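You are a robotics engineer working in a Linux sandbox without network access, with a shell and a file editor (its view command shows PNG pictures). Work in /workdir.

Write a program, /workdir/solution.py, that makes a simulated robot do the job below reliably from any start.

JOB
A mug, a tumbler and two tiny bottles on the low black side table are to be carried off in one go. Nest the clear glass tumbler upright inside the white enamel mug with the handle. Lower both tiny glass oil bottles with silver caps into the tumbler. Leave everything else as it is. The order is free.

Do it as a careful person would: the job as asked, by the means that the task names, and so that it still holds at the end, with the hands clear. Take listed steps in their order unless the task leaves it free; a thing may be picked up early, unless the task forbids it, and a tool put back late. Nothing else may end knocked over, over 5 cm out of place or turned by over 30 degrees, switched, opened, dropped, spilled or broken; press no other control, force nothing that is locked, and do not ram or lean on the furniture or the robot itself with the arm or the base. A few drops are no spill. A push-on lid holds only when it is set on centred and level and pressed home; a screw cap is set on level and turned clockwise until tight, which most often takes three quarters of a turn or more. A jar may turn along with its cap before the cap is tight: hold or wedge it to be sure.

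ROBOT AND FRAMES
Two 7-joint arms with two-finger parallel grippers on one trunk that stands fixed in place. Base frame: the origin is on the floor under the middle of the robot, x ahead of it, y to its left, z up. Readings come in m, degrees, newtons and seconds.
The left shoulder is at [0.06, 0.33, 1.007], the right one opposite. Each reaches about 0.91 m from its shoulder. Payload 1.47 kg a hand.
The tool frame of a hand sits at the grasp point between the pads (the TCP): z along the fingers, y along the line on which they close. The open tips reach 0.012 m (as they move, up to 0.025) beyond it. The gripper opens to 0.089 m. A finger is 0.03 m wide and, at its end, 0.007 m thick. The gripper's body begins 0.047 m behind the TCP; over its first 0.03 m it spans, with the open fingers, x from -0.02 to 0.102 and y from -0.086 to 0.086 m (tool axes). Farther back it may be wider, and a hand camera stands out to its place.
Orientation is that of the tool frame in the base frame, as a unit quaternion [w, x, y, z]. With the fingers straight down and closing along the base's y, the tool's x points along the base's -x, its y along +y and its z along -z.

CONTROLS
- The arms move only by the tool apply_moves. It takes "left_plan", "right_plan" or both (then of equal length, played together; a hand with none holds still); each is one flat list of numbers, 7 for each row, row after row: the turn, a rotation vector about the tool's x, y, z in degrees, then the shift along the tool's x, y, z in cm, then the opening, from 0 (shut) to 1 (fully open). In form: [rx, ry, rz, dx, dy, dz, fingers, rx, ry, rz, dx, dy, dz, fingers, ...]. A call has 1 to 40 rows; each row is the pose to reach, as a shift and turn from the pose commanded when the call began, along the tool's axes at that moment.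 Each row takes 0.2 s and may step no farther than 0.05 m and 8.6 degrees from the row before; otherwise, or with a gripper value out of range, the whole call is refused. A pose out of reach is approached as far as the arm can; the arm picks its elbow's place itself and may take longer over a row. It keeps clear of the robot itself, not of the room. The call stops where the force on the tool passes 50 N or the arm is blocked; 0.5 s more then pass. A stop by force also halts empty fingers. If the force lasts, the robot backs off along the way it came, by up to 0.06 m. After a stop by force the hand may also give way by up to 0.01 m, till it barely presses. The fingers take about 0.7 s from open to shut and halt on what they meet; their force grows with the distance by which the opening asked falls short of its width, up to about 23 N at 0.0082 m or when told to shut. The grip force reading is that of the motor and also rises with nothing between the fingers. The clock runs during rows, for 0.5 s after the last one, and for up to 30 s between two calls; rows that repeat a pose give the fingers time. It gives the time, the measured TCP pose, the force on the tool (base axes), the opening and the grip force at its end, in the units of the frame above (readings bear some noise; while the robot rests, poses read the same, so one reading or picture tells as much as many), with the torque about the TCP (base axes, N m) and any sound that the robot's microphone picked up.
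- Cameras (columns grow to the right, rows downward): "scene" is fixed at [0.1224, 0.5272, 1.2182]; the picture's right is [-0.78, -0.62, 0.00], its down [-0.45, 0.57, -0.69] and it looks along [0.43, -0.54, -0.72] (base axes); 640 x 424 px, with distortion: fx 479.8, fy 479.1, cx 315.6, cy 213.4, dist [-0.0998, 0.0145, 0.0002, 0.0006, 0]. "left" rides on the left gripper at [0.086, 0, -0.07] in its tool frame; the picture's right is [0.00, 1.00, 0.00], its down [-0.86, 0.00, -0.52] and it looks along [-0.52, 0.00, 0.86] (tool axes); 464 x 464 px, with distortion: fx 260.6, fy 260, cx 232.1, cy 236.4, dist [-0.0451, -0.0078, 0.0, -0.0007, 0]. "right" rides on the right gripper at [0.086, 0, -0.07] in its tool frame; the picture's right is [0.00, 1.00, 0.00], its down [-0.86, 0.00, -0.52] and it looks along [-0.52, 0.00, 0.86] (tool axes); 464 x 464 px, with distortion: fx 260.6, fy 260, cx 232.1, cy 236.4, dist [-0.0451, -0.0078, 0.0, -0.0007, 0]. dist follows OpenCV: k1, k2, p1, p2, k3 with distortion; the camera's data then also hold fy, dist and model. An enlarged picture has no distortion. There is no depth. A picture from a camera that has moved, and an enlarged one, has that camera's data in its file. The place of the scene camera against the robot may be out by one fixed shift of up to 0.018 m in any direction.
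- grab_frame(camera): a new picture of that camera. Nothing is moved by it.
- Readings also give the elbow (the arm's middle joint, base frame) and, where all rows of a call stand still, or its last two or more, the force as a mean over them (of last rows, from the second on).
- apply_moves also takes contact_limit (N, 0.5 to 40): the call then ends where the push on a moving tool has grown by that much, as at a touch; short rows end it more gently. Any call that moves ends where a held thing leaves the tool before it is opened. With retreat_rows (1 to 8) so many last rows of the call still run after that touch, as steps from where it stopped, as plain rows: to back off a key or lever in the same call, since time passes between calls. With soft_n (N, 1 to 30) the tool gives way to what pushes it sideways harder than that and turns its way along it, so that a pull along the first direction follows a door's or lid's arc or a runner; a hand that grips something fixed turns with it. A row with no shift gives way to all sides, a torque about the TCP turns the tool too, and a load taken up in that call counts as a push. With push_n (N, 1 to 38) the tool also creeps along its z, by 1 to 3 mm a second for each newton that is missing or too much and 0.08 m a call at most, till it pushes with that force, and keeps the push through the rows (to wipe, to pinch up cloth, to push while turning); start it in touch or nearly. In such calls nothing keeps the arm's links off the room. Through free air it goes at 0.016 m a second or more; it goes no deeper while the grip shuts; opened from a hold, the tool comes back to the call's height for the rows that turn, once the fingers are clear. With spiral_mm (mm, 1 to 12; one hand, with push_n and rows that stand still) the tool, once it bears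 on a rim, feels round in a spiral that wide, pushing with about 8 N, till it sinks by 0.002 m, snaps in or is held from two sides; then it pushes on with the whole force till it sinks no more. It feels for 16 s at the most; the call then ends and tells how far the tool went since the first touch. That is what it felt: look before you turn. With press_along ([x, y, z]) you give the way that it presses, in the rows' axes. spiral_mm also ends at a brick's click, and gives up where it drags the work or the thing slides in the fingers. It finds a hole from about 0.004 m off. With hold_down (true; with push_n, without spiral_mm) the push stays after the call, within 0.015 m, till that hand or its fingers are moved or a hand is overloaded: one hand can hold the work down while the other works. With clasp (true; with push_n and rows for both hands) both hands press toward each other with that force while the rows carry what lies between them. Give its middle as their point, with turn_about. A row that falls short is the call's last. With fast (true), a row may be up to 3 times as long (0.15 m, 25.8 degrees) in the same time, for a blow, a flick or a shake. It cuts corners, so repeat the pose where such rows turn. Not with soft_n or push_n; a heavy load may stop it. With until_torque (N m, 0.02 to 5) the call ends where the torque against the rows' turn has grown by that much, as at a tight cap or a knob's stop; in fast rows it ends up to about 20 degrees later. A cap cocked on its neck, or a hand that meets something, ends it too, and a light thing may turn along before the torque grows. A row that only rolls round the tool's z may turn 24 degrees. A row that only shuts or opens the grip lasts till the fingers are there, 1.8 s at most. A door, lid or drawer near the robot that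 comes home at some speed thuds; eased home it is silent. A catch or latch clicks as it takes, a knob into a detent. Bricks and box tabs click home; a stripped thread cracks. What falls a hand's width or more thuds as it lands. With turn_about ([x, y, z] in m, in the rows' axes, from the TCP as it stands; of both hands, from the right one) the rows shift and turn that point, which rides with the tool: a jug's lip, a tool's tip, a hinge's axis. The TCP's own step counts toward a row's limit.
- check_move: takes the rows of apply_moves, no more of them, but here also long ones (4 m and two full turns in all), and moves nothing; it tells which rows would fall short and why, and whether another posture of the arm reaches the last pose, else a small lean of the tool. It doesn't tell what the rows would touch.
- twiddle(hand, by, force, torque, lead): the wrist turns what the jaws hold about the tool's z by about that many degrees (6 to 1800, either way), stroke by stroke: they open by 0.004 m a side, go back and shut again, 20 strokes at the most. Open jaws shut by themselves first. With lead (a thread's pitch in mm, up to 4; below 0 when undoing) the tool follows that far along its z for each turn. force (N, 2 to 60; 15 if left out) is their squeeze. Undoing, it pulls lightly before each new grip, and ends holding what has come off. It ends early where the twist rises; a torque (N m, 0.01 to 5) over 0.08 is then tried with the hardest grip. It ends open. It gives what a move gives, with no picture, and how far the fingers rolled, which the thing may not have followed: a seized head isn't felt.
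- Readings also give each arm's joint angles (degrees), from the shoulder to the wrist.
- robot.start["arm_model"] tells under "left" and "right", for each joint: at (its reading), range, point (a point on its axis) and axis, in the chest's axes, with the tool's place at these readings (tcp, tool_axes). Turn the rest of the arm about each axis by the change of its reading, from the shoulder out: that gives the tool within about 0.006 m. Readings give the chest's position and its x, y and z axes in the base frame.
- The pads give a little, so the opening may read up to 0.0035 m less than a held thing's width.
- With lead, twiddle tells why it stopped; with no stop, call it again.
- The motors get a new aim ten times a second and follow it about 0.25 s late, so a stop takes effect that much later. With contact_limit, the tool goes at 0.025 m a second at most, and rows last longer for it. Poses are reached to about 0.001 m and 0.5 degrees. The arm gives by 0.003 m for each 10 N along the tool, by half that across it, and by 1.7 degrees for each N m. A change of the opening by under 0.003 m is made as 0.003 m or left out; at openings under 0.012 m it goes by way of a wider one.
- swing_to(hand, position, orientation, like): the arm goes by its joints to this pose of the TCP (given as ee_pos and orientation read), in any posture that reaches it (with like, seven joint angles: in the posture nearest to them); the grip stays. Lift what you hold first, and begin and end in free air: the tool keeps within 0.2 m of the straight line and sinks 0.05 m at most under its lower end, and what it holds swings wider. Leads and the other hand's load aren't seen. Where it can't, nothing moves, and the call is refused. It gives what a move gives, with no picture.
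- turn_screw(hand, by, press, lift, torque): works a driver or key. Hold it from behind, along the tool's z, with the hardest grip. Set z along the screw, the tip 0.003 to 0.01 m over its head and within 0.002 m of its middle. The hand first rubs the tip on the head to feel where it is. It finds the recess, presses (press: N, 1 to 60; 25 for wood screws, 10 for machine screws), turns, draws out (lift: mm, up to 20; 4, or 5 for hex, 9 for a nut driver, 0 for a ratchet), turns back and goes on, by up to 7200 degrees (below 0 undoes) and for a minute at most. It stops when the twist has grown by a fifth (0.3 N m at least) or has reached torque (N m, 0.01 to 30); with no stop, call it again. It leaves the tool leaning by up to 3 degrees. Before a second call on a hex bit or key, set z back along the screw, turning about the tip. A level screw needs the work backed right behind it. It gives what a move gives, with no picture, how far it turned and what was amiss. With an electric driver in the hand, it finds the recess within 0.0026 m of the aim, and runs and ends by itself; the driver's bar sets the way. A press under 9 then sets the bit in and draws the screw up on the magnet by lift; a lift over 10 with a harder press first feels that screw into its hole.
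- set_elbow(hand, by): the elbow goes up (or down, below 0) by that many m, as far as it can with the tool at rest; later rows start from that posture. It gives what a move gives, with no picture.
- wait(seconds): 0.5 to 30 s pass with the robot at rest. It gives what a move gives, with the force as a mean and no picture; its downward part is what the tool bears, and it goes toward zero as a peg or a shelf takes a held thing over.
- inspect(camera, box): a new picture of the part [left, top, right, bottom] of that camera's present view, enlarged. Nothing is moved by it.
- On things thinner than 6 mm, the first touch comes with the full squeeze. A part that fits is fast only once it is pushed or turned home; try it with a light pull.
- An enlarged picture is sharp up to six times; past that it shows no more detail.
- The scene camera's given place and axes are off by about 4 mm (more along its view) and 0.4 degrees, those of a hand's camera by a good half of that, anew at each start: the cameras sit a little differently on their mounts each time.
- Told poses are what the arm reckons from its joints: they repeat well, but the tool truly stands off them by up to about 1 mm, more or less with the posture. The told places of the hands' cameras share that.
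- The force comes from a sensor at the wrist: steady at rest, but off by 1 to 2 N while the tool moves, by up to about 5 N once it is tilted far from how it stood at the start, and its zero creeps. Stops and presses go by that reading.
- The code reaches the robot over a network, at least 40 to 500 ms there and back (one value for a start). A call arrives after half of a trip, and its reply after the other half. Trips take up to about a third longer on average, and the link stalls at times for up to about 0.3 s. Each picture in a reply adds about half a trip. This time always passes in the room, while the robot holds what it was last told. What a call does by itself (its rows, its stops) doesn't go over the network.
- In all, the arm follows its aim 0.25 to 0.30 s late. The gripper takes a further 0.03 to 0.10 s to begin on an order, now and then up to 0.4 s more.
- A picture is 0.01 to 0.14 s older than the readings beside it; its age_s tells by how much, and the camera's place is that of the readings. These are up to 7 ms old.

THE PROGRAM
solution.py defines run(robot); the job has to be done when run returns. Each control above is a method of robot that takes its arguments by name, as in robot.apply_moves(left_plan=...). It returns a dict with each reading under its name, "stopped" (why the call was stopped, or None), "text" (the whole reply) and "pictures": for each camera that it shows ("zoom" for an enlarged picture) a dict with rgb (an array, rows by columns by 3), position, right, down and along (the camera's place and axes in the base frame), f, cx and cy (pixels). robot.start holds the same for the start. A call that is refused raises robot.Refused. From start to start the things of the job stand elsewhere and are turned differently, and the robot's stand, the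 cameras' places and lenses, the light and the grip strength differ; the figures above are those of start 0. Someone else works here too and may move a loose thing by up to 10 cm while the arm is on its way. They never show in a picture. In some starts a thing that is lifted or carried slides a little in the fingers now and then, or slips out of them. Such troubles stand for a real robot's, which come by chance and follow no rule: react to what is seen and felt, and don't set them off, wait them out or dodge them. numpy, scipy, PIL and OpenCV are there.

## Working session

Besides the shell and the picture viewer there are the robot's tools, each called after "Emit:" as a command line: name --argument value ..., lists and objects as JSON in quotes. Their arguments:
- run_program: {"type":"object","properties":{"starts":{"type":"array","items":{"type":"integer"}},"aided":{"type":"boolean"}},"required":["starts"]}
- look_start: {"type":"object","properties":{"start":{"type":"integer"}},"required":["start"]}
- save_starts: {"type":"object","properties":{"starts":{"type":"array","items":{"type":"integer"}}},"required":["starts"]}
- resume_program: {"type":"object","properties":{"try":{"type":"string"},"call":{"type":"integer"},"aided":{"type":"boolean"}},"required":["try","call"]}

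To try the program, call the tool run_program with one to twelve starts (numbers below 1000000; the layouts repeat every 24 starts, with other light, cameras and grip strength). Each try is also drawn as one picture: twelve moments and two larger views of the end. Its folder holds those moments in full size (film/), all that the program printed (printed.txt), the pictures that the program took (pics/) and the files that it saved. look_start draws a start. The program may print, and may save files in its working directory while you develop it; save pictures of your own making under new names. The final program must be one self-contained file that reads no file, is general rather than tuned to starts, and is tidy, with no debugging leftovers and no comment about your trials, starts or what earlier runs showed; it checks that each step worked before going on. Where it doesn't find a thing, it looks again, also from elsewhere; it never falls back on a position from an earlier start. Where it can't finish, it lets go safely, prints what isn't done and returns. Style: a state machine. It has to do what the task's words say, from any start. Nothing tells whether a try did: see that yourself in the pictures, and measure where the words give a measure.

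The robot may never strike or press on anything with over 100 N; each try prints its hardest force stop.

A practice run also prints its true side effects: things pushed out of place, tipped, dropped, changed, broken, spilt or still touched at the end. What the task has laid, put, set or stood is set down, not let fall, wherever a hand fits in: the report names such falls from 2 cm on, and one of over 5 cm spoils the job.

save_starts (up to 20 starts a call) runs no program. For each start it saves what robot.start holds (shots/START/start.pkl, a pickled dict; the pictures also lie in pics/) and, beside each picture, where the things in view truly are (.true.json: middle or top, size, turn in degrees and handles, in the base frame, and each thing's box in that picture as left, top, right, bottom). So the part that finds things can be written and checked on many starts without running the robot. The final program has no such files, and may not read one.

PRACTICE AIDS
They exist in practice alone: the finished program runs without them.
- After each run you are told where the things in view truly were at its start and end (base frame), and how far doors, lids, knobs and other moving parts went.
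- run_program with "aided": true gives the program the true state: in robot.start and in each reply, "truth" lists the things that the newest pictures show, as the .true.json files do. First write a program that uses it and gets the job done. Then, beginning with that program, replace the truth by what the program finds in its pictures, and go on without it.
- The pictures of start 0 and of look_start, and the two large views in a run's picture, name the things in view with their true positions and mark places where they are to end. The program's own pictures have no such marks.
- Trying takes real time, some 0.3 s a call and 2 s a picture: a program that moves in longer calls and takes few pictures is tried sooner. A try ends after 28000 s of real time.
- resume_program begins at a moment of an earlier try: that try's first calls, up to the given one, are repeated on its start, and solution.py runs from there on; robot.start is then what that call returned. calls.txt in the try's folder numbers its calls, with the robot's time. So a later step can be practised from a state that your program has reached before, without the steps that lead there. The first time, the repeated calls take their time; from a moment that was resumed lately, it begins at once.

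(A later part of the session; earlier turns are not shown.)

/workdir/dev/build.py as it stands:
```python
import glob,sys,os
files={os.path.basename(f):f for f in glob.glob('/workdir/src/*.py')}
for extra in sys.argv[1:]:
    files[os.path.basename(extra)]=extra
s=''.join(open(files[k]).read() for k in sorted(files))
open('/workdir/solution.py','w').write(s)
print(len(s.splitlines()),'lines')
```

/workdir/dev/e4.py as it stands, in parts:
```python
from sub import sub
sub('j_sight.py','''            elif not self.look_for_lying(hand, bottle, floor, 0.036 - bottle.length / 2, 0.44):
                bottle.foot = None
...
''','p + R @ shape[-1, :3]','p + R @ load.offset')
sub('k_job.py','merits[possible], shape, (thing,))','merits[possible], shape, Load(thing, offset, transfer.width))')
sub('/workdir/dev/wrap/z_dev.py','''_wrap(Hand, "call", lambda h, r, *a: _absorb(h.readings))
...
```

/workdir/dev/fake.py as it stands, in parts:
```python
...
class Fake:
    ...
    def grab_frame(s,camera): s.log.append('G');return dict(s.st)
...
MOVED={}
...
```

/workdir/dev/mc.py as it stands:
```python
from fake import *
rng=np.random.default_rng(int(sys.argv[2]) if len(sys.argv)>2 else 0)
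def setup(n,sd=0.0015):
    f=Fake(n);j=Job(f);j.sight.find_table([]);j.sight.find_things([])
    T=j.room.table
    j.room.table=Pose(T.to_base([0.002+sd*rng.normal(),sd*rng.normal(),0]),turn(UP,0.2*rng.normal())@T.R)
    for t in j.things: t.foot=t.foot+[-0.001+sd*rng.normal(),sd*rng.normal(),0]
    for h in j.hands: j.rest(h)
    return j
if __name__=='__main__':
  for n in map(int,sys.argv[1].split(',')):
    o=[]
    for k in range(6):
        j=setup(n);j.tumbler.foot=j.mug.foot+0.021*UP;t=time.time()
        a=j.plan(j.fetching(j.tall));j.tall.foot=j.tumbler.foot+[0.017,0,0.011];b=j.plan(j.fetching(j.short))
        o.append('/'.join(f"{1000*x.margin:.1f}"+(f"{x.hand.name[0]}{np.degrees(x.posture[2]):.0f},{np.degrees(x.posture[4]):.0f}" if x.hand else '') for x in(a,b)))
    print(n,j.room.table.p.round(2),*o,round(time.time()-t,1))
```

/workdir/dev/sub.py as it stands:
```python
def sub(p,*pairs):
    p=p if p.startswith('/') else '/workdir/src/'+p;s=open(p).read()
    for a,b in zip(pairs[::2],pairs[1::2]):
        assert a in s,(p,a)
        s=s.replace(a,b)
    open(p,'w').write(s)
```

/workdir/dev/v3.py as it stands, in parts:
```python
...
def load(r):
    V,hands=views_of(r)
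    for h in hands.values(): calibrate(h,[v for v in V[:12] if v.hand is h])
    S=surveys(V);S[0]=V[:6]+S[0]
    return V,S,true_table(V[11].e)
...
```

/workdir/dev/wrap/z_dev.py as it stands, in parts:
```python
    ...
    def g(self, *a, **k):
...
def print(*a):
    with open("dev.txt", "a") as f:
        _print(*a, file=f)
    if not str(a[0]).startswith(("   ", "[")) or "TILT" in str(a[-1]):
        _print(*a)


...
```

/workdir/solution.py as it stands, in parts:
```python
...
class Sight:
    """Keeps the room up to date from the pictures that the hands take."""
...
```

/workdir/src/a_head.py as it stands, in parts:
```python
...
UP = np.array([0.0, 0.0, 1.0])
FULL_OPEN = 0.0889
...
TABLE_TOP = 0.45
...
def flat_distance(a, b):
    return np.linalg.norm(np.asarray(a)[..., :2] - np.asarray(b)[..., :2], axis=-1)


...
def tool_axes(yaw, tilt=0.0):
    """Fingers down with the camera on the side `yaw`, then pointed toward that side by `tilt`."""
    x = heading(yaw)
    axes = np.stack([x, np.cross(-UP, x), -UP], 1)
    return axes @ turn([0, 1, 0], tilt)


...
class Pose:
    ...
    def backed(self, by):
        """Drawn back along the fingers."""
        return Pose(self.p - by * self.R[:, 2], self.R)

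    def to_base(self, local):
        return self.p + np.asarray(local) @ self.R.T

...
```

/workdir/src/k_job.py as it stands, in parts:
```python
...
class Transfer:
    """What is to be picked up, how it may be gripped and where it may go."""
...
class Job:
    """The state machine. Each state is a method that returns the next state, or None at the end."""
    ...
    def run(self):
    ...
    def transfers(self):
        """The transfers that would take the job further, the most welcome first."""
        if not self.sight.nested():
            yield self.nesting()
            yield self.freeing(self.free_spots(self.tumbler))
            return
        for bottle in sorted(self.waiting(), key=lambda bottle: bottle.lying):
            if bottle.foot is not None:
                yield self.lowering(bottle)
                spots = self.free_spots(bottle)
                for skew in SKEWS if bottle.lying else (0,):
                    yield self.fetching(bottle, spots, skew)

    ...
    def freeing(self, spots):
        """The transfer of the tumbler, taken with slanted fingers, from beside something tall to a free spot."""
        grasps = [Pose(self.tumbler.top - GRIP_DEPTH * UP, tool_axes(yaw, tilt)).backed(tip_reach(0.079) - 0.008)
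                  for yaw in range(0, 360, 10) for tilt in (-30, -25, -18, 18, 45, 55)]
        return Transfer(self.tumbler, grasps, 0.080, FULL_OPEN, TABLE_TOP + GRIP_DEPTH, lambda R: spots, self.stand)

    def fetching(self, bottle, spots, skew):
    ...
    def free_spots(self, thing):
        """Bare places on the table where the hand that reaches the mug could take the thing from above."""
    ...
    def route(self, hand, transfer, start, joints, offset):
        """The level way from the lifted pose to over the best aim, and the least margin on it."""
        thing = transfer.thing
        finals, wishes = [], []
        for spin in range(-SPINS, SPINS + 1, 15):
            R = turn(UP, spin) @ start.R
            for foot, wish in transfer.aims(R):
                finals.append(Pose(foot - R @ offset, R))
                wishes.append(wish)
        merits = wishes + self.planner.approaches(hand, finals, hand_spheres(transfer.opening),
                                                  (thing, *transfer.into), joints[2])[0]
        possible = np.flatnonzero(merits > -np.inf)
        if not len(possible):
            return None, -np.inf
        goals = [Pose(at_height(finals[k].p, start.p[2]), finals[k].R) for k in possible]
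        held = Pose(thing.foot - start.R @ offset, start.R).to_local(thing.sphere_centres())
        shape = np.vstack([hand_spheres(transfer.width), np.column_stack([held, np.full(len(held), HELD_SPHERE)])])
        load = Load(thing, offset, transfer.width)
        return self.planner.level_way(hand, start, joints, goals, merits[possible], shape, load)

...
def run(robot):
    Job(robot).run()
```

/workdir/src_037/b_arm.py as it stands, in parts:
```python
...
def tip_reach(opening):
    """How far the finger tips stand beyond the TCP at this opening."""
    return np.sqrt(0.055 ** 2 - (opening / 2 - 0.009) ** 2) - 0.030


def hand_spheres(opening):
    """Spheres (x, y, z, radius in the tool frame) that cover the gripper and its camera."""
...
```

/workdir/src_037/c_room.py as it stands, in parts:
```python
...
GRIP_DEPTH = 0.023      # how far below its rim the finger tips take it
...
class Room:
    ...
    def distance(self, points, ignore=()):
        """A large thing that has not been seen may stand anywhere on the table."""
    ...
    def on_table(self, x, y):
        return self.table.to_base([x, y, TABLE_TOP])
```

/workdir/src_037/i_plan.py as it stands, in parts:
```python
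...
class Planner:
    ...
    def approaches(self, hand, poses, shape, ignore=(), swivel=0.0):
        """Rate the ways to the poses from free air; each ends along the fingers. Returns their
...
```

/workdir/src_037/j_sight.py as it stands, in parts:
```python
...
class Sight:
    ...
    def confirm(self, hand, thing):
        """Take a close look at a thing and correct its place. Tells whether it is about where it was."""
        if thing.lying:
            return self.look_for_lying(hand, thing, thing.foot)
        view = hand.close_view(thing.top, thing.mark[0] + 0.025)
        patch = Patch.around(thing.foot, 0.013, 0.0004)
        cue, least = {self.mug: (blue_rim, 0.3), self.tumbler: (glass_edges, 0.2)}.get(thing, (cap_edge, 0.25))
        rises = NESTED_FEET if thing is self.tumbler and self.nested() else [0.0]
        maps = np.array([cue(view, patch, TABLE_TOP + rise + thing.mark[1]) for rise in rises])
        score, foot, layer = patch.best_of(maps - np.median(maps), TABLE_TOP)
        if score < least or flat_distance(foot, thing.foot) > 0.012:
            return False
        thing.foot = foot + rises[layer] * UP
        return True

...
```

```bash
cd /workdir/runs; for r in 024 032 033 037; do for d in ${r}_start*; do grep -v "^The tumbler is nested" $d/printed.txt | sort | uniq -c | sed "s/^/$d /"; done; done | grep -v "^$"; cd ../dev; cat > e.py <<'E'
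from sub import sub
sub('k_job.py','''        grasps = [Pose(self.tumbler.top - GRIP_DEPTH * UP, tool_axes(yaw, tilt)).backed(tip_reach(0.079) - 0.008)
                  for yaw in range(0, 360, 10) for tilt in (-30, -25, -18, 18, 45, 55)]
        return Transfer(self.tumbler, grasps, 0.080, FULL_OPEN, TABLE_TOP + GRIP_DEPTH, lambda R: spots, self.stand)
''','''        slants = list(itertools.product(range(0, 360, 10), (-30, -25, -18, 18, 45, 55)))
        tips = self.tumbler.top - GRIP_DEPTH * UP
        grasps = [Pose(tips, tool_axes(*slant)).backed(tip_reach(0.079) - 0.008) for slant in slants]
        return Transfer(self.tumbler, grasps, 0.080, FULL_OPEN, TABLE_TOP + 0.045, lambda R: spots, self.stand,
                        likings=np.array([6e-4 * min(tilt + 18, 0) for _, tilt in slants]))
''')
sub('j_sight.py','self.tumbler: (glass_edges, 0.2)}','self.tumbler: (glass_edges, 0.18)}')
E
PYTHONPATH=. python3 e.py; export OMP_NUM_THREADS=1 OPENBLAS_NUM_THREADS=1; sed -i 's/Pool(4)/Pool(2)/' mc3.py; time python3 mc3.py
```

```text
024_start240       1 grip: the short bottle slipped out of the fingers
024_start248       2 seat: the tumbler does not go into the mug
024_start254       1 grip: the tumbler slipped out of the fingers
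032_start268       1 grip: the short bottle slipped out of the fingers
032_start269       2 grip: the short bottle slipped out of the fingers
032_start269       3 search: the short bottle is not seen
033_start288       1 survey: the mug is not seen
033_start289       1 grip: the short bottle slipped out of the fingers
033_start289       1 grip: the tumbler slipped out of the fingers
033_start289       1 seat: the tumbler does not sink to its seat
033_start294       1 grip: the tumbler slipped out of the fingers
033_start297       1 approach: the tumbler is not where it was
033_start297       1 grip: the tall bottle slipped out of the fingers
033_start297       1 seat: the tumbler does not sink to its seat
033_start302       1 survey: the mug is not seen
037_start317       1 grip: the tumbler slipped out of the fingers
037_start330       1 Not done: nesting the tumbler in the mug; lowering the tall bottle into the tumbler; lowering the short bottle into the tumbler
037_start330       1 approach: the tumbler is not where it was
037_start330      13 choose: no hand can take the tumbler to where it belongs
037_start334       1 approach: the tumbler is not where it was
0t0 [0.478 0.144] ts3.5 | 0t1 [0.397 0.202] tl4.0 | 0t2 [0.412 0.162] ss11.8 tl-inf  <<<
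0t3 [0.442 0.052] ts13.2 | 0t4 [0.442 0.138] ts6.3 | 1t0 [0.478 0.148] ts7.2 | 1t1 [0.466 0.105] tl12.0 | 1t2 [0.482 0.049] tl12.0 | 1t3 [0.52  0.071] ts11.2 | 1t4 [0.467 0.086] tl12.0 | 3t0 [0.477 0.146] ts5.8 | 3t1 [0.406 0.115] ss10.4 tl-inf  <<<
3t2 [0.398 0.138] ss13.2 tl-inf  <<<
3t3 [0.442 0.134] ts7.6 | 3t4 [0.517 0.068] ts9.5 | 5t0 [0.475 0.138] ts7.9 | 5t1 [0.453 0.121] tl12.0 | 5t2 [0.422 0.075] ts7.6 | 5t3 [0.43  0.171] ss7.9 tl0.2 | 5t4 [0.526 0.068] ts13.9 | 6t0 [0.475 0.145] ts4.9 | 6t1 [0.449 0.117] tl9.5 | 6t2 [0.38  0.157] ss8.5 ts0.4 | 6t3 [0.405 0.179] tl7.1 | 6t4 [0.444 0.133] tl7.2 | 9t0 [0.48  0.137] ts2.0 | 9t1 [0.471 0.064] tl8.3 | 9t2 [0.44  0.093] tl4.7 | 9t3 [0.402 0.097] ss5.3 tl-inf  <<<
9t4 [0.442 0.078] tl12.0 | 10t0 [0.475 0.141] ts7.4 | 10t1 [0.5   0.056] tl9.7 | 10t2 [0.473 0.108] tl12.0 | 10t3 [0.446 0.086] tl12.0 | 10t4 [0.396 0.19 ] tl7.6 | 18t0 [0.473 0.145] ts8.4 | 18t1 [0.486 0.115] tl12.0 | 18t2 [0.484 0.105] tl12.0 | 18t3 [0.517 0.092] ts10.9 | 18t4 [0.522 0.076] ts12.7 | 0s0 [0.515 0.127] ss13.3 | 0s1 [0.457 0.055] ss7.0 | 0s2 [0.452 0.151] ss3.5 | 0s3 [0.48  0.037] ss13.1 | 0s4 [0.483 0.121] ss13.8 | 1s0 [0.519 0.134] ss8.7 | 1s1 [0.51  0.091] ss10.1 | 1s2 [0.522 0.037] ss8.8 | 1s3 [0.453 0.092] sl12.0 | 1s4 [0.505 0.075] ss7.7 | 3s0 [0.518 0.128] ss12.5 | 3s1 [0.446 0.094] ss13.9 | 3s2 [0.439 0.121] ss7.4 | 3s3 [0.482 0.117] ss11.8 | 3s4 [0.434 0.168] sl-inf  <<<
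5s0 [0.517 0.125] ss10.8 | 5s1 [0.495 0.109] ss8.9 | 5s2 [0.464 0.062] sl12.0 | 5s3 [0.522 0.062] ss15.6 | 5s4 [0.466 0.139] ss9.1 | 6s0 [0.515 0.132] ss14.1 | 6s1 [0.49  0.102] sl7.8 | 6s2 [0.418 0.139] ss-0.6 | 6s3 [0.466 0.097] sl12.0 | 6s4 [0.485 0.116] sl8.4 | 9s0 [0.517 0.124] ss7.6 | 9s1 [0.509 0.053] ss11.9 | 9s2 [0.476 0.081] ss7.8 | 9s3 [0.44  0.083] sl9.1 | 9s4 [0.481 0.062] ss12.8 | 10s0 [0.516 0.125] ss14.5 | 10s1 [0.474 0.097] sl12.0 | 10s2 [0.512 0.091] ss16.2 | 10s3 [0.488 0.071] sl9.6 | 10s4 [0.489 0.059] sl9.0 | 18s0 [0.518 0.131] ss13.4 | 18s1 [0.528 0.1  ] ss10.2 | 18s2 [0.521 0.088] ss17.2 | 18s3 [0.509 0.05 ] ss18.9 | 18s4 [0.491 0.036] sl6.3 | 0.9375
real	3m13.117s
user	6m12.154s
sys	0m3.367s
```

```bash
cd /workdir/dev; cat > g2.py <<'E'
from mc import *
import mc
cases=[(0,'t',(0.412,0.162)),(3,'t',(0.406,0.115)),(3,'t',(0.398,0.138)),(9,'t',(0.402,0.097)),(3,'s',(0.434,0.168)),(6,'t',(0.38,0.157)),(6,'s',(0.418,0.139))]
for n,w,xy in cases:
    j=setup(n,0.0);j.tumbler.foot=j.mug.foot+0.021*UP;b=j.tall if w=='t' else j.short
    (j.short if w=='t' else j.tall).foot=j.tumbler.foot+[0.017,0,0.011]
    b.foot=j.room.on_table(*xy);print('case',n,w,xy,flat_distance(b.foot,j.sight.tube.foot).round(3))
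    for tilt in (-35,-25,-12,0,12,25,35,45,55,65):
        yaws=np.arange(0,360,5)
        gr=[Pose(b.foot+b.body_grip*UP,tool_axes(y,tilt)).backed(tip_reach(0.024)-0.008) for y in yaws]
        p,R=np.array([g.p for g in gr]),np.array([g.R for g in gr]);o=[]
        sh=hand_spheres(0.033)
        hg=np.array([(j.room.distance(g.to_base(sh[:,:3]),(b,))-sh[:,3]).min() for g in gr])
        for h in j.hands:
            M=np.array([j.planner.approaches(h,gr,sh,(b,),sw)[0] for sw in(0,.4,-.4,.75,-.75)]).max(0)
            o.append(f"{h.name[0]} merit {1000*M.max():.1f}@{yaws[M.argmax()]}")
        print(f'  tilt {tilt} hand-only {1000*hg.max():.1f}@{yaws[hg.argmax()]}',*o,sep=' | ')
E
export OMP_NUM_THREADS=1 OPENBLAS_NUM_THREADS=1; time python3 g2.py
```

```text
case 0 t (0.412, 0.162) 0.092
  tilt -35 hand-only 2.1@90 | l merit -inf@0 | r merit -inf@0
  tilt -25 hand-only -4.6@85 | l merit -inf@0 | r merit -inf@0
  tilt -12 hand-only -9.8@310 | l merit -inf@0 | r merit -inf@0
  tilt 0 hand-only 6.1@135 | l merit -inf@0 | r merit 3.4@135
  tilt 12 hand-only -9.7@135 | l merit -inf@0 | r merit -inf@0
  tilt 25 hand-only -4.6@265 | l merit -inf@0 | r merit -inf@0
  tilt 35 hand-only 5.1@265 | l merit 4.0@270 | r merit -inf@0
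  tilt 45 hand-only 1.6@275 | l merit -inf@0 | r merit -inf@0
  tilt 55 hand-only -2.2@285 | l merit -inf@0 | r merit -inf@0
  tilt 65 hand-only -6.2@70 | l merit -inf@0 | r merit -inf@0
case 3 t (0.406, 0.115) 0.061
  tilt -35 hand-only -0.7@260 | l merit -inf@0 | r merit -inf@0
  tilt -25 hand-only 0.6@290 | l merit -inf@0 | r merit -inf@0
  tilt -12 hand-only -9.1@275 | l merit -inf@0 | r merit -inf@0
  tilt 0 hand-only -19.5@180 | l merit -inf@0 | r merit -inf@0
  tilt 12 hand-only -4.3@100 | l merit -inf@0 | r merit -inf@0
  tilt 25 hand-only -1.5@215 | l merit -inf@0 | r merit -inf@0
  tilt 35 hand-only -0.7@80 | l merit -inf@0 | r merit -inf@0
  tilt 45 hand-only -0.0@75 | l merit -inf@0 | r merit -inf@0
  tilt 55 hand-only 0.7@70 | l merit -inf@0 | r merit -inf@0
  tilt 65 hand-only 0.8@70 | l merit -inf@0 | r merit -inf@0
case 3 t (0.398, 0.138) 0.065
  tilt -35 hand-only -2.2@75 | l merit -inf@0 | r merit -inf@0
  tilt -25 hand-only -0.8@310 | l merit -inf@0 | r merit -inf@0
  tilt -12 hand-only -5.5@50 | l merit -inf@0 | r merit -inf@0
  tilt 0 hand-only -15.9@145 | l merit -inf@0 | r merit -inf@0
  tilt 12 hand-only -1.3@225 | l merit -inf@0 | r merit -inf@0
  tilt 25 hand-only -5.8@250 | l merit -inf@0 | r merit -inf@0
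  tilt 35 hand-only -2.2@255 | l merit -inf@0 | r merit -inf@0
  tilt 45 hand-only -5.5@265 | l merit -inf@0 | r merit -inf@0
  tilt 55 hand-only -5.4@270 | l merit -inf@0 | r merit -inf@0
  tilt 65 hand-only -6.5@75 | l merit -inf@0 | r merit -inf@0
case 9 t (0.402, 0.097) 0.054
  tilt -35 hand-only -6.4@275 | l merit -inf@0 | r merit -inf@0
  tilt -25 hand-only 0.9@330 | l merit -inf@0 | r merit -inf@0
  tilt -12 hand-only -15.9@260 | l merit -inf@0 | r merit -inf@0
  tilt 0 hand-only -26.3@165 | l merit -inf@0 | r merit -inf@0
  tilt 12 hand-only -8.0@90 | l merit -inf@0 | r merit -inf@0
  tilt 25 hand-only -8.6@75 | l merit -inf@0 | r merit -inf@0
  tilt 35 hand-only -7.8@65 | l merit -inf@0 | r merit -inf@0
  tilt 45 hand-only -7.0@60 | l merit -inf@0 | r merit -inf@0
  tilt 55 hand-only -6.6@55 | l merit -inf@0 | r merit -inf@0
  tilt 65 hand-only -6.2@55 | l merit -inf@0 | r merit -inf@0
case 3 s (0.434, 0.168) 0.113
  tilt -35 hand-only -0.9@100 | l merit -inf@0 | r merit -inf@0
  tilt -25 hand-only -3.0@225 | l merit -inf@0 | r merit -inf@0
  tilt -12 hand-only 1.8@135 | l merit -inf@0 | r merit -inf@0
  tilt 0 hand-only -14.3@205 | l merit -inf@0 | r merit -inf@0
  tilt 12 hand-only -2.6@35 | l merit -inf@0 | r merit -inf@0
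  tilt 25 hand-only -3.1@305 | l merit -inf@0 | r merit -inf@0
  tilt 35 hand-only -0.9@280 | l merit -inf@0 | r merit -inf@0
  tilt 45 hand-only -0.7@280 | l merit -inf@0 | r merit -inf@0
  tilt 55 hand-only -1.0@65 | l merit -inf@0 | r merit -inf@0
  tilt 65 hand-only -3.8@65 | l merit -inf@0 | r merit -inf@0
case 6 t (0.38, 0.157) 0.069
  tilt -35 hand-only 6.5@90 | l merit -inf@0 | r merit -inf@0
  tilt -25 hand-only 4.4@85 | l merit -inf@0 | r merit -inf@0
  tilt -12 hand-only -1.7@75 | l merit -inf@0 | r merit -inf@0
  tilt 0 hand-only -12.6@165 | l merit -inf@0 | r merit -inf@0
  tilt 12 hand-only 1.7@145 | l merit -inf@0 | r merit -inf@0
  tilt 25 hand-only 4.4@265 | l merit 3.5@265 | r merit -inf@0
  tilt 35 hand-only 6.5@270 | l merit 1.0@270 | r merit -inf@0
  tilt 45 hand-only 7.7@275 | l merit -3.8@280 | r merit -inf@0
  tilt 55 hand-only 4.8@285 | l merit -inf@0 | r merit -inf@0
  tilt 65 hand-only -2.5@290 | l merit -inf@0 | r merit -inf@0
case 6 s (0.418, 0.139) 0.082
  tilt -35 hand-only 4.9@260 | l merit -inf@0 | r merit -inf@0
  tilt -25 hand-only -2.6@265 | l merit -inf@0 | r merit -inf@0
  tilt -12 hand-only -1.4@320 | l merit -inf@0 | r merit -inf@0
  tilt 0 hand-only -1.2@205 | l merit -inf@0 | r merit -inf@0
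  tilt 12 hand-only -1.2@215 | l merit -inf@0 | r merit -inf@0
  tilt 25 hand-only -2.6@85 | l merit -inf@0 | r merit -inf@0
  tilt 35 hand-only 4.9@80 | l merit -inf@0 | r merit -inf@0
  tilt 45 hand-only 0.9@70 | l merit -inf@0 | r merit -inf@0
  tilt 55 hand-only 1.0@70 | l merit -inf@0 | r merit -inf@0
  tilt 65 hand-only 3.2@65 | l merit -1.0@65 | r merit -inf@0
real	0m20.718s
user	0m20.522s
sys	0m0.126s
```

```bash
cd /workdir/dev; cat > e.py <<'E'
from sub import sub
sub('k_job.py','''            yield self.freeing(self.free_spots(self.tumbler))
''','''            spots = self.free_spots(self.tumbler)
            if all(flat_distance(spot, self.tumbler.foot) > 0.008 for spot, _ in spots):
                yield self.freeing(spots)
''','''                wishes.append(wish)
        merits =''','''                wishes.append(wish)
        if not finals:
            return None, -np.inf
        merits =''')
E
PYTHONPATH=. python3 e.py; python3 build.py; awk 'length>120' ../solution.py | wc -l; grep -nE "pickle|open\(|truth" ../solution.py
export OMP_NUM_THREADS=1 OPENBLAS_NUM_THREADS=1
cat > g3.py <<'E'
import fake
from fake import *
MOVED['tumbler']=(0.300,0.048)
f=Fake(18);j=Job(f);j.run()
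print('--- no free spots')
Sight.bare_around=lambda self,spots:np.zeros(len(spots))
f=Fake(18);j=Job(f);j.run()
E
python3 g3.py; python3 fake.py 0 9; diff ../src_037/k_job.py ../src/k_job.py
```

```text
1659 lines
0
  plan tumbler stand right 0.0101 215 25 [ 49  43   5 118 -76  26 -46]
the tumbler is let go without a touch
  plan tumbler enter left 0.02 85 0 [ 21  35   0 135   0  11  61]
  plan tall bottle stand right 0.0066 80 45 [ 27  68  -2 126  -9 -59   0]
the tall bottle is let go without a touch
  plan tall bottle lower left 0.012 -75 0 [ 41  55   0  94   0  31 -79]
  plan short bottle stand right 0.0136 50 45 [ 34  70   7 120  32 -57   0]
the short bottle is let go without a touch
  plan short bottle lower left 0.012 -75 0 [ 47  57   0  94   1  29 -74]
The tumbler is nested in the mug and both bottles are in the tumbler.
--- no free spots
choose: no hand can take the tumbler to where it belongs
=== start 0
  plan tumbler enter left 0.02 -75 0 [ 24  43   0 114   0  23 -96]
  plan tall bottle stand right 0.0061 80 45 [ 15  69  -7 117 -26 -53   4]
the tall bottle is let go without a touch
  plan tall bottle lower left 0.012 60 0 [ 24  39   1 130  -2  11  41]
  plan short bottle stand right 0.0129 50 45 [ 19  70   6 116  19 -53  -4]
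the short bottle is let go without a touch
  plan short bottle lower left 0.012 45 0 [ 33  44   0 123   0  13  33]
The tumbler is nested in the mug and both bottles are in the tumbler.
213 15.8 least link gap 25.8
=== start 9
  plan tumbler enter left 0.0096 -75 0 [ 35  53   0  92   0  35 -85]
  plan tall bottle stand right 0.0024 80 45 [ 33  72 -15 104 -21 -44  21]
the tall bottle is let go without a touch
  plan tall bottle lower left 0.012 60 0 [  9  39   1 129  -2  12  26]
  plan short bottle stand right 0.0051 50 35 [ 51  70 -29 102 -13 -18  56]
the short bottle is let go without a touch
  plan short bottle lower left 0.012 105 0 [32 68  0 70  0 42 92]
The tumbler is nested in the mug and both bottles are in the tumbler.
216 21.2 least link gap 12.7
318a319,321
>             spots = self.free_spots(self.tumbler)
>             if all(flat_distance(spot, self.tumbler.foot) > 0.008 for spot, _ in spots):
>                 yield self.freeing(spots)
335a339,346
>     def freeing(self, spots):
>         """The transfer of the tumbler, taken with slanted fingers, from beside something tall to a free spot."""
>         slants = list(itertools.product(range(0, 360, 10), (-30, -25, -18, 18, 45, 55)))
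>         tips = self.tumbler.top - GRIP_DEPTH * UP
>         grasps = [Pose(tips, tool_axes(*slant)).backed(tip_reach(0.079) - 0.008) for slant in slants]
>         return Transfer(self.tumbler, grasps, 0.080, FULL_OPEN, TABLE_TOP + 0.045, lambda R: spots, self.stand,
>                         likings=np.array([6e-4 * min(tilt + 18, 0) for _, tilt in slants]))
> 
375,376c386,388
<     def free_spots(self, bottle):
<         """Bare places on the table that the hand which reaches the tumbler can reach from above."""
---
>     def free_spots(self, thing):
>         """Bare places on the table where the hand that reaches the mug could take the thing from above."""
>         needed, opening, height = (0.052, FULL_OPEN, 0.087) if thing is self.tumbler else (0.025, 0.034, 0.047)
379,384c391,399
<         space = np.minimum(self.sight.bare_around(spots), self.room.space(spots, self.things) - 0.015)
<         spots, space = spots[space > 0.025], space[space > 0.025]
<         hand = self.nearest_hand(self.tumbler.foot)
<         poses = [Pose(spot + 0.047 * UP, tool_axes(yaw)) for spot in spots for yaw in range(0, 360, 30)]
<         merit = self.planner.approaches(hand, poses, hand_spheres(0.034), (bottle,))[0].reshape(len(spots), -1).max(1)
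<         liking = merit + 0.2 * np.minimum(space, 0.05) + 0.1 * np.minimum(self.room.from_edge(spots), 0.1)
---
>         others = [other for other in self.things if other is not self.tumbler]
>         space = np.minimum(self.sight.bare_around(spots), self.room.space(spots, others) - 0.015)
>         spots, space = spots[space > needed], space[space > needed]
>         if not len(spots):
>             return []
>         hand = self.nearest_hand(self.mug.foot)
>         poses = [Pose(spot + height * UP, tool_axes(yaw)) for spot in spots for yaw in range(0, 360, 30)]
>         merit = self.planner.approaches(hand, poses, hand_spheres(opening), (thing,))[0].reshape(len(spots), -1).max(1)
>         liking = merit + 0.2 * np.minimum(space - needed, 0.025) + 0.1 * np.minimum(self.room.from_edge(spots), 0.1)
395a411,412
>         if not finals:
>             return None, -np.inf
```

Emit:
run_program --starts '[330]'

```text
start 330: the program ran to its end; ended at 452 s after 285 calls; force stops 0; side effects: none; picture: runs/039_start330/film.png
truly, at the start (base frame, m): tumbler middle [0.323, 0.11, 0.496], turned 44.0 degrees; enamel mug middle [0.385, 0.364, 0.49], turned 135.0 degrees; small oil bottle middle [0.612, -0.046, 0.461], turned -135.0 degrees; small oil bottle middle [0.594, -0.007, 0.47], turned -135.0 degrees; mixer channel one fader middle [0.641, -0.17, 0.786], slid to 0.045 (shut 0.0, open 0.06); mixer channel one mute key middle [0.669, -0.141, 0.793], slid to -0.0 (shut 0.0, open 0.002); mixer channel one pan knob middle [0.688, -0.122, 0.81], turned to -0.0 degrees (shut -135.0, open 135.0); mixer channel two fader middle [0.66, -0.189, 0.786], slid to 0.045 (shut 0.0, open 0.06); mixer channel two mute key middle [0.689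, -0.16, 0.793], slid to -0.0 (shut 0.0, open 0.002); mixer channel one bass knob middle [0.711, -0.099, 0.82], turned to -0.0 degrees (shut -135.0, open 135.0); mixer channel two pan knob middle [0.707, -0.142, 0.81], turned to -0.0 degrees (shut -135.0, open 135.0); mixer channel three fader middle [0.649, -0.239, 0.773], slid to -0.0 (shut 0.0, open 0.06); mixer channel three mute key middle [0.708, -0.18, 0.793], slid to -0.0 (shut 0.0, open 0.002); mixer channel two bass knob middle [0.731, -0.118, 0.82], turned to -0.0 degrees (shut -135.0, open 135.0); mixer channel one mid knob middle [0.735, -0.076, 0.83], turned to -0.0 degrees (shut -135.0, open 135.0); mixer channel three pan knob middle [0.727, -0.161, 0.81], turned to -0.0 degrees (shut -135.0, open 135.0)
truly, at the end (base frame, m): tumbler middle [0.395, 0.352, 0.518], turned 87.0 degrees; enamel mug middle [0.384, 0.362, 0.49], turned 138.0 degrees; small oil bottle middle [0.395, 0.336, 0.495], turned -70.0 degrees; small oil bottle middle [0.395, 0.369, 0.504], turned -105.0 degrees; floor lamp middle [0.205, 0.545, 0.904], turned -45.0 degrees; wall calendar middle [0.663, 0.446, 1.22], its own corners [[0.466, 0.645, 0.777], [0.862, 0.249, 0.777], [0.861, 0.248, 1.662], [0.465, 0.643, 1.662]], 3% lying open; oil bottle cap middle [0.395, 0.369, 0.529], turned -105.0 degrees; mixer channel three fader middle [0.649, -0.239, 0.773], slid to -0.0 (shut 0.0, open 0.06); oil bottle cap middle [0.395, 0.336, 0.509], turned -70.0 degrees; mixer channel four fader middle [0.669, -0.258, 0.773], slid to -0.0 (shut 0.0, open 0.06); phone handset middle [0.623, 0.249, 0.586], turned -47.0 degrees
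truly, parts that move: mixer channel one fader slides from 0 (shut) to 60 (open) mm: 45 at the start, 45 to 45 on the way, 45 at the end; mixer channel one mute key slides from 0 (shut) to 2 (open) mm: -0 at the start, -0 to -0 on the way, -0 at the end; mixer channel one pan knob turns from -135 (shut) to 135 (open) degrees: -0 at the start, -0 to -0 on the way, -0 at the end; mixer channel two fader slides from 0 (shut) to 60 (open) mm: 45 at the start, 45 to 45 on the way, 45 at the end; mixer channel two mute key slides from 0 (shut) to 2 (open) mm: -0 at the start, -0 to -0 on the way, -0 at the end; mixer channel one bass knob turns from -135 (shut) to 135 (open) degrees: -0 at the start, -0 to -0 on the way, -0 at the end; mixer channel two pan knob turns from -135 (shut) to 135 (open) degrees: -0 at the start, -0 to -0 on the way, -0 at the end; mixer channel three fader slides from 0 (shut) to 60 (open) mm: -0 at the start, -0 to -0 on the way, -0 at the end
The tumbler is nested in the mug and both bottles are in the tumbler.
```

View /workdir/runs/039_start330/film.png

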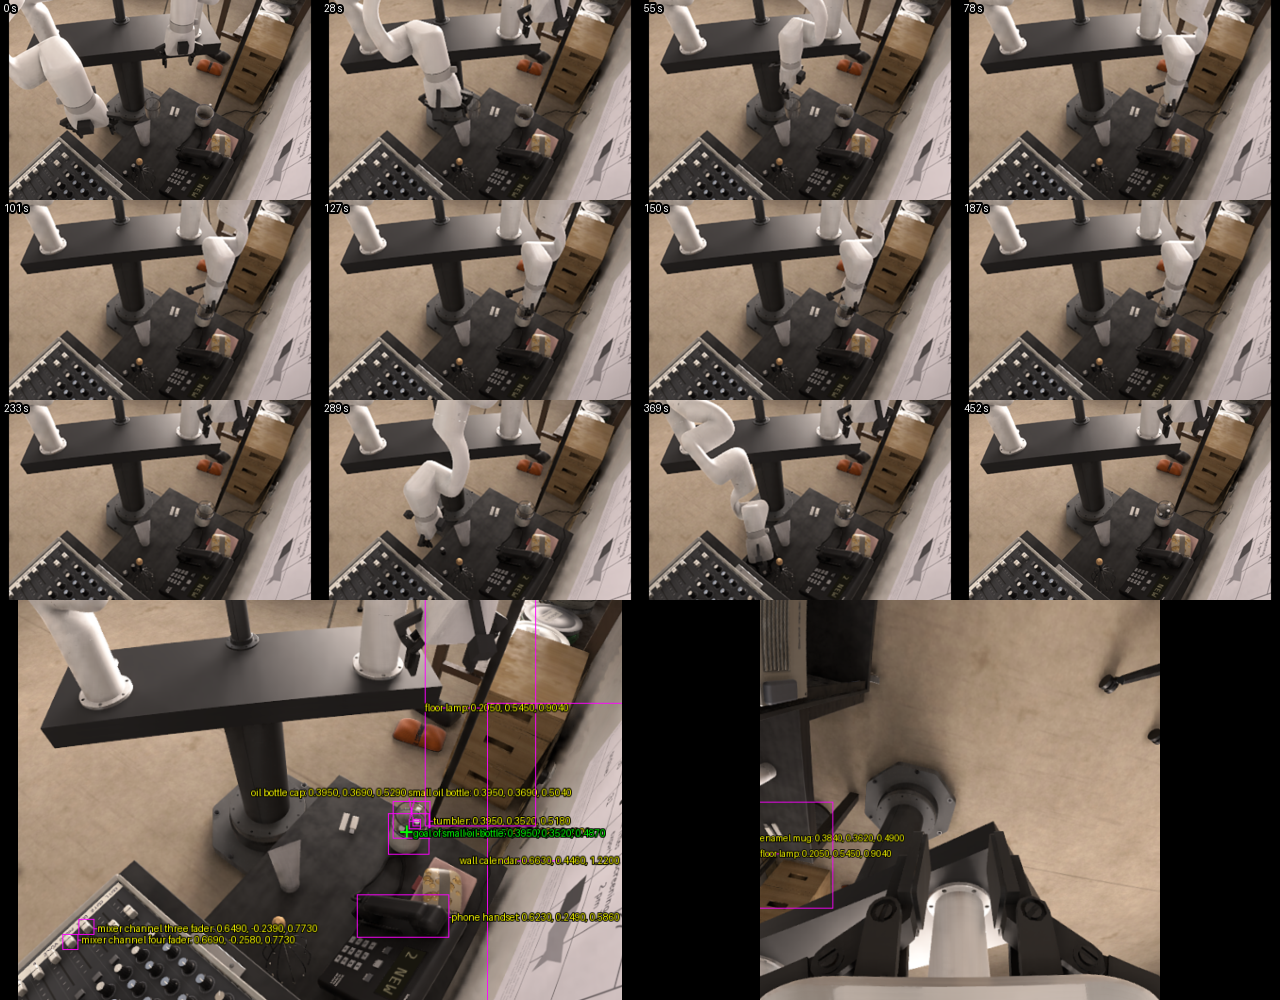

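```bash
cd /workdir/runs/039_start330; sed -n 24,60p calls.txt | tr '\n' ';'; ls pics | grep png | tr '\n' ' '
```

```text
24 47.0 s swing_to;25 47.3 s grab_frame;26 55.3 s swing_to;27 56.9 s apply_moves;28 57.1 s inspect;29 58.4 s apply_moves;30 60.9 s apply_moves;31 61.9 s apply_moves;32 64.0 s apply_moves;33 66.5 s apply_moves;34 71.3 s apply_moves;35 72.3 s apply_moves;36 72.5 s inspect;37 73.0 s inspect;38 74.3 s apply_moves;39 75.3 s apply_moves;40 77.1 s apply_moves;41 78.0 s apply_moves;42 81.6 s apply_moves;43 83.0 s apply_moves;44 84.5 s apply_moves;45 85.8 s apply_moves;46 87.2 s apply_moves;47 88.5 s apply_moves;48 89.9 s apply_moves;49 91.2 s apply_moves;50 92.6 s apply_moves;51 94.0 s apply_moves;52 95.3 s apply_moves;53 96.7 s apply_moves;54 98.1 s apply_moves;55 99.4 s apply_moves;56 100.8 s apply_moves;57 102.2 s apply_moves;58 102.4 s inspect;59 104.6 s apply_moves;60 105.6 s apply_moves;000_left.png 000_right.png 000_scene.png 002_left.png 005_left.png 007_right.png 010_right.png 014_right.png 017_right.png 021_right.png 027_left.png 029_left.png 032_left.png 036_zoom.png 047_zoom.png 048_zoom.png 074_zoom.png 111_zoom.png 134_zoom.png 179_zoom.png 183_zoom.png 184_zoom.png 192_zoom.png 217_zoom.png 225_zoom.png 237_zoom.png 238_zoom.png 256_zoom.png 257_zoom.png 260_zoom.png 269_zoom.png 291_zoom.png 298_zoom.png 311_zoom.png 312_zoom.png 323_zoom.png 324_zoom.png 326_zoom.png 
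```

```bash
cd /workdir/dev; cp ../solution.py solution_039.py; cat > wrap/zz_resume.py <<'E'


def run(robot):
    start = dict(pickle.load(open("/workdir/shots/18/start.pkl", "rb"))) if "arm_model" not in robot.start else {}
    print("   keys", list(robot.start), list(robot.start.get("pictures", {})))
    start.update(robot.start)
    pictures = {}
    for name in ("left", "right"):
        reply = robot.grab_frame(camera=name)
        pictures[name] = reply["pictures"][name]
        start.update(reply)
    start["pictures"] = pictures

    class Proxy:
        def __getattr__(self, name):
            return start if name == "start" else getattr(robot, name)
    Job(Proxy()).run()
E
python3 build.py wrap/z_dev.py wrap/zz_resume.py
```

```text
1807 lines
```

Emit:
resume_program --try "037_start330" --call 31 --aided true

```text
start 330: the program ran to its end; ended at 637 s after 368 calls; force stops 0; side effects: none; picture: runs/040_start330/film.png
truly, at the start (base frame, m): tumbler middle [0.323, 0.11, 0.496], turned 44.0 degrees; enamel mug middle [0.385, 0.364, 0.49], turned 135.0 degrees; small oil bottle middle [0.612, -0.046, 0.461], turned -135.0 degrees; small oil bottle middle [0.594, -0.007, 0.47], turned -135.0 degrees; mixer channel one fader middle [0.641, -0.17, 0.786], slid to 0.045 (shut 0.0, open 0.06); mixer channel one mute key middle [0.669, -0.141, 0.793], slid to -0.0 (shut 0.0, open 0.002); mixer channel one pan knob middle [0.688, -0.122, 0.81], turned to -0.0 degrees (shut -135.0, open 135.0); mixer channel two fader middle [0.66, -0.189, 0.786], slid to 0.045 (shut 0.0, open 0.06); mixer channel two mute key middle [0.689, -0.16, 0.793], slid to -0.0 (shut 0.0, open 0.002); mixer channel one bass knob middle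 [0.711, -0.099, 0.82], turned to -0.0 degrees (shut -135.0, open 135.0); mixer channel two pan knob middle [0.707, -0.142, 0.81], turned to -0.0 degrees (shut -135.0, open 135.0); mixer channel three fader middle [0.649, -0.239, 0.773], slid to -0.0 (shut 0.0, open 0.06); mixer channel three mute key middle [0.708, -0.18, 0.793], slid to -0.0 (shut 0.0, open 0.002); mixer channel two bass knob middle [0.731, -0.118, 0.82], turned to -0.0 degrees (shut -135.0, open 135.0); mixer channel one mid knob middle [0.735, -0.076, 0.83], turned to -0.0 degrees (shut -135.0, open 135.0); mixer channel three pan knob middle [0.727, -0.161, 0.81], turned to -0.0 degrees (shut -135.0, open 135.0)
truly, at the end (base frame, m): tumbler middle [0.395, 0.354, 0.517], turned 33.0 degrees; enamel mug middle [0.384, 0.365, 0.49], turned 136.0 degrees; small oil bottle middle [0.395, 0.336, 0.495], turned -167.0 degrees; small oil bottle middle [0.395, 0.373, 0.503], turned -106.0 degrees; floor lamp middle [0.205, 0.545, 0.904], turned -45.0 degrees; wall calendar middle [0.663, 0.446, 1.22], its own corners [[0.466, 0.645, 0.777], [0.862, 0.249, 0.777], [0.861, 0.248, 1.662], [0.465, 0.643, 1.662]], 3% lying open; oil bottle cap middle [0.395, 0.373, 0.529], turned -106.0 degrees; mixer channel three fader middle [0.649, -0.239, 0.773], slid to -0.0 (shut 0.0, open 0.06); oil bottle cap middle [0.395, 0.336, 0.509], turned -167.0 degrees; mixer channel four fader middle [0.669, -0.258, 0.773], slid to -0.0 (shut 0.0, open 0.06); phone handset middle [0.623, 0.249, 0.586], turned -47.0 degrees
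truly, parts that move: mixer channel one fader slides from 0 (shut) to 60 (open) mm: 45 at the start, 45 to 45 on the way, 45 at the end; mixer channel one mute key slides from 0 (shut) to 2 (open) mm: -0 at the start, -0 to -0 on the way, -0 at the end; mixer channel one pan knob turns from -135 (shut) to 135 (open) degrees: -0 at the start, -0 to -0 on the way, -0 at the end; mixer channel two fader slides from 0 (shut) to 60 (open) mm: 45 at the start, 45 to 45 on the way, 45 at the end; mixer channel two mute key slides from 0 (shut) to 2 (open) mm: -0 at the start, -0 to -0 on the way, -0 at the end; mixer channel one bass knob turns from -135 (shut) to 135 (open) degrees: -0 at the start, -0 to -0 on the way, -0 at the end; mixer channel two pan knob turns from -135 (shut) to 135 (open) degrees: -0 at the start, -0 to -0 on the way, -0 at the end; mixer channel three fader slides from 0 (shut) to 60 (open) mm: -0 at the start, -0 to -0 on the way, -0 at the end
carry: the tumbler slipped out of the fingers
The tumbler is nested in the mug and both bottles are in the tumbler.
```

```bash
cd /workdir/runs/040_start330; cut -c1-200 dev.txt
```

```text
   keys ['stopped', 'text', 'clock', 'left_ee_pos', 'left_orientation', 'left_contact_force', 'left_torque', 'left_opening', 'left_grip_force', 'left_joint angles', 'left_elbow', 'right_ee_pos', 'righ
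   table [0.167 0.238 0.   ] -45.0
   survey mug [-1  3  0] tumbler [2 2 0] tall bottle [-1  0  0] short bottle [-6  1  0] tube [  0   4 -26] massager [0 1 0]
[114] plan tumbler stand right 0.0082 215 30 [ 53  44   4 117 -80  30 -39]
   confirm True tumbler [ 4 -1  0] 0.32
carry: the tumbler slipped out of the fingers
   survey mug [-1  3  0] tumbler [1 1 0] tall bottle [-1  0  0] short bottle [0 2 0] tube [  0   4 -26] massager [0 1 0]
[182] plan tumbler enter left 0.0179 -15 0 [ 27  32   1 138  -3  10 -29]
   confirm True tumbler [ 2 -1  0] 0.38
   confirm True mug [0 1 0] 0.5
   slide 0.44 measured 0.5 true 0.7 xy [-0.2 -1.3] [-1.2  0.4] tilt 1 median 0.27
   creep False tool yaw -60 foot 0.5097 (np.float64(0.508), array([-1.5,  0.1]), 1, 43.0, 136.0) 603.6:-2.7 .. 599.5:-2.4 598.7:-2.5 597.9:-2.8 597.2:-2.4 596.4:-2.1 595.5:-2.2 594.7:-2.3
   slide 0.42 measured 1.5 true 1.7 xy [0.5 1. ] [-0.8  2. ] tilt 1 median 0.25
   creep True tool yaw -60 foot 0.4894 (np.float64(0.488), array([-0.5,  1.1]), 0, 43.0, 136.0) 594.7:-2.3 .. 577.4:-2.4 576.5:-2.4 576.5:-2.5 575.8:-2.2 574.8:-2.2 574.4:-0.7 574.4:-0.8
   slide 0.43 measured 1.5 true 1.4 xy [0.1 0.4] [-0.4  1.6] tilt 0 median 0.26
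   creep True tool yaw -47 foot 0.4817 (np.float64(0.481), array([-0.7,  0.9]), 1, 56.0, 137.0) 577.8:-2.4 .. 569.3:-2.2 569.3:-2.3 568.5:-2.1 567.8:-2.2 567.0:-2.4 566.7:-0.7 566.7:-0.8
   slide 0.45 measured 1.5 true 0.7 xy [-0.9 -0.1] [-2.4  0.8] tilt 1 median 0.29
   creep True tool yaw -54 foot 0.4886 (np.float64(0.487), array([-0.3,  1.3]), 1, 49.0, 135.0) 569.6:-2.7 .. 576.1:-2.4 575.5:-2.4 574.6:-2.2 574.6:-2.2 573.9:-2.1 573.6:-0.6 573.6:-0.6
   slide 0.45 measured 2.0 true 1.6 xy [-0.6  0.4] [-1.6  2.4] tilt 1 median 0.26
   creep True tool yaw -67 foot 0.4817 (np.float64(0.481), array([-0.3,  0.3]), 0, 36.0, 135.0) 577.0:-2.1 .. 569.6:-2.4 568.8:-2.2 568.3:-2.1 567.2:-2.1 567.2:-2.1 566.7:-0.1 566.7:-0.0
   slide 0.42 measured 0.0 true 0.7 xy [-0.4 -1.3] [-0.8  0. ] tilt 0 median 0.26
   creep True tool yaw -67 foot 0.4807 (np.float64(0.48), array([-1.5,  0.1]), 0, 36.0, 136.0) 570.0:-2.3 .. 568.6:-2.6 568.6:-2.6 567.9:-2.5 567.0:-2.5 566.2:-2.5 565.7:-1.5 565.7:-1.6
   slide 0.42 measured 0.0 true 0.7 xy [ 0.7 -0.9] [-0.8  0.4] tilt 0 median 0.25
   let go tumbler [0.0819 0.2552 0.48  ] true [0.0803 0.2554 0.479 ]
   confirm True tumbler [2 0 0] 0.41
   confirm True mug [0 0 0] 0.66
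[417] plan tall bottle stand right 0.006 80 35 [ 27  59  -2 128  -9 -42   1]
   confirm True tall bottle [-1  1  0] 0.61
   let go tall bottle [0.4511 0.0546 0.4534] true [0.4506 0.0556 0.45  ]
   confirm True tall bottle [-1  0  0] 0.5
[459] plan tall bottle lower left 0.012 -75 0 [ 40  55   0  93   0  32 -80]
   confirm True tall bottle [ 0 -1  0] 0.47
   confirm True mug [0 0 0] 0.55
   confirm True tumbler [1 0 0] 0.27
   let go tall bottle [0.069  0.2682 0.4832] true [0.0684 0.269  0.483 ]
   confirm True mug [ 0 -1  0] 0.68
   confirm True tumbler [ 1 -2  2] 0.44
   into tall bottle [0 3 1] short bottle [0 2 0]
[529] plan short bottle stand right 0.0098 55 45 [ 32  70   5 122  24 -58   1]
   confirm True short bottle [-1  1  0] 0.57
   let go short bottle [0.2002 0.1806 0.4537] true [0.1999 0.1809 0.45  ]
   confirm True short bottle [-1  1  0] 0.49
[576] plan short bottle lower left 0.012 15 0 [ 17  38   0 142   0   0 -13]
   confirm True short bottle [0 1 0] 0.48
   confirm True mug [-1 -1  0] 0.43
   confirm True tumbler [ 1 -2  0] 0.32
   let go short bottle [0.0937 0.2425 0.494 ] true [0.093  0.2426 0.494 ]
   confirm True mug [ 0 -1  0] 0.67
   confirm True tumbler [ 0 -1  0] 0.44
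   into tall bottle [ 0  2 -1] short bottle [ 1  1 -1]
The tumbler is nested in the mug and both bottles are in the tumbler.
```

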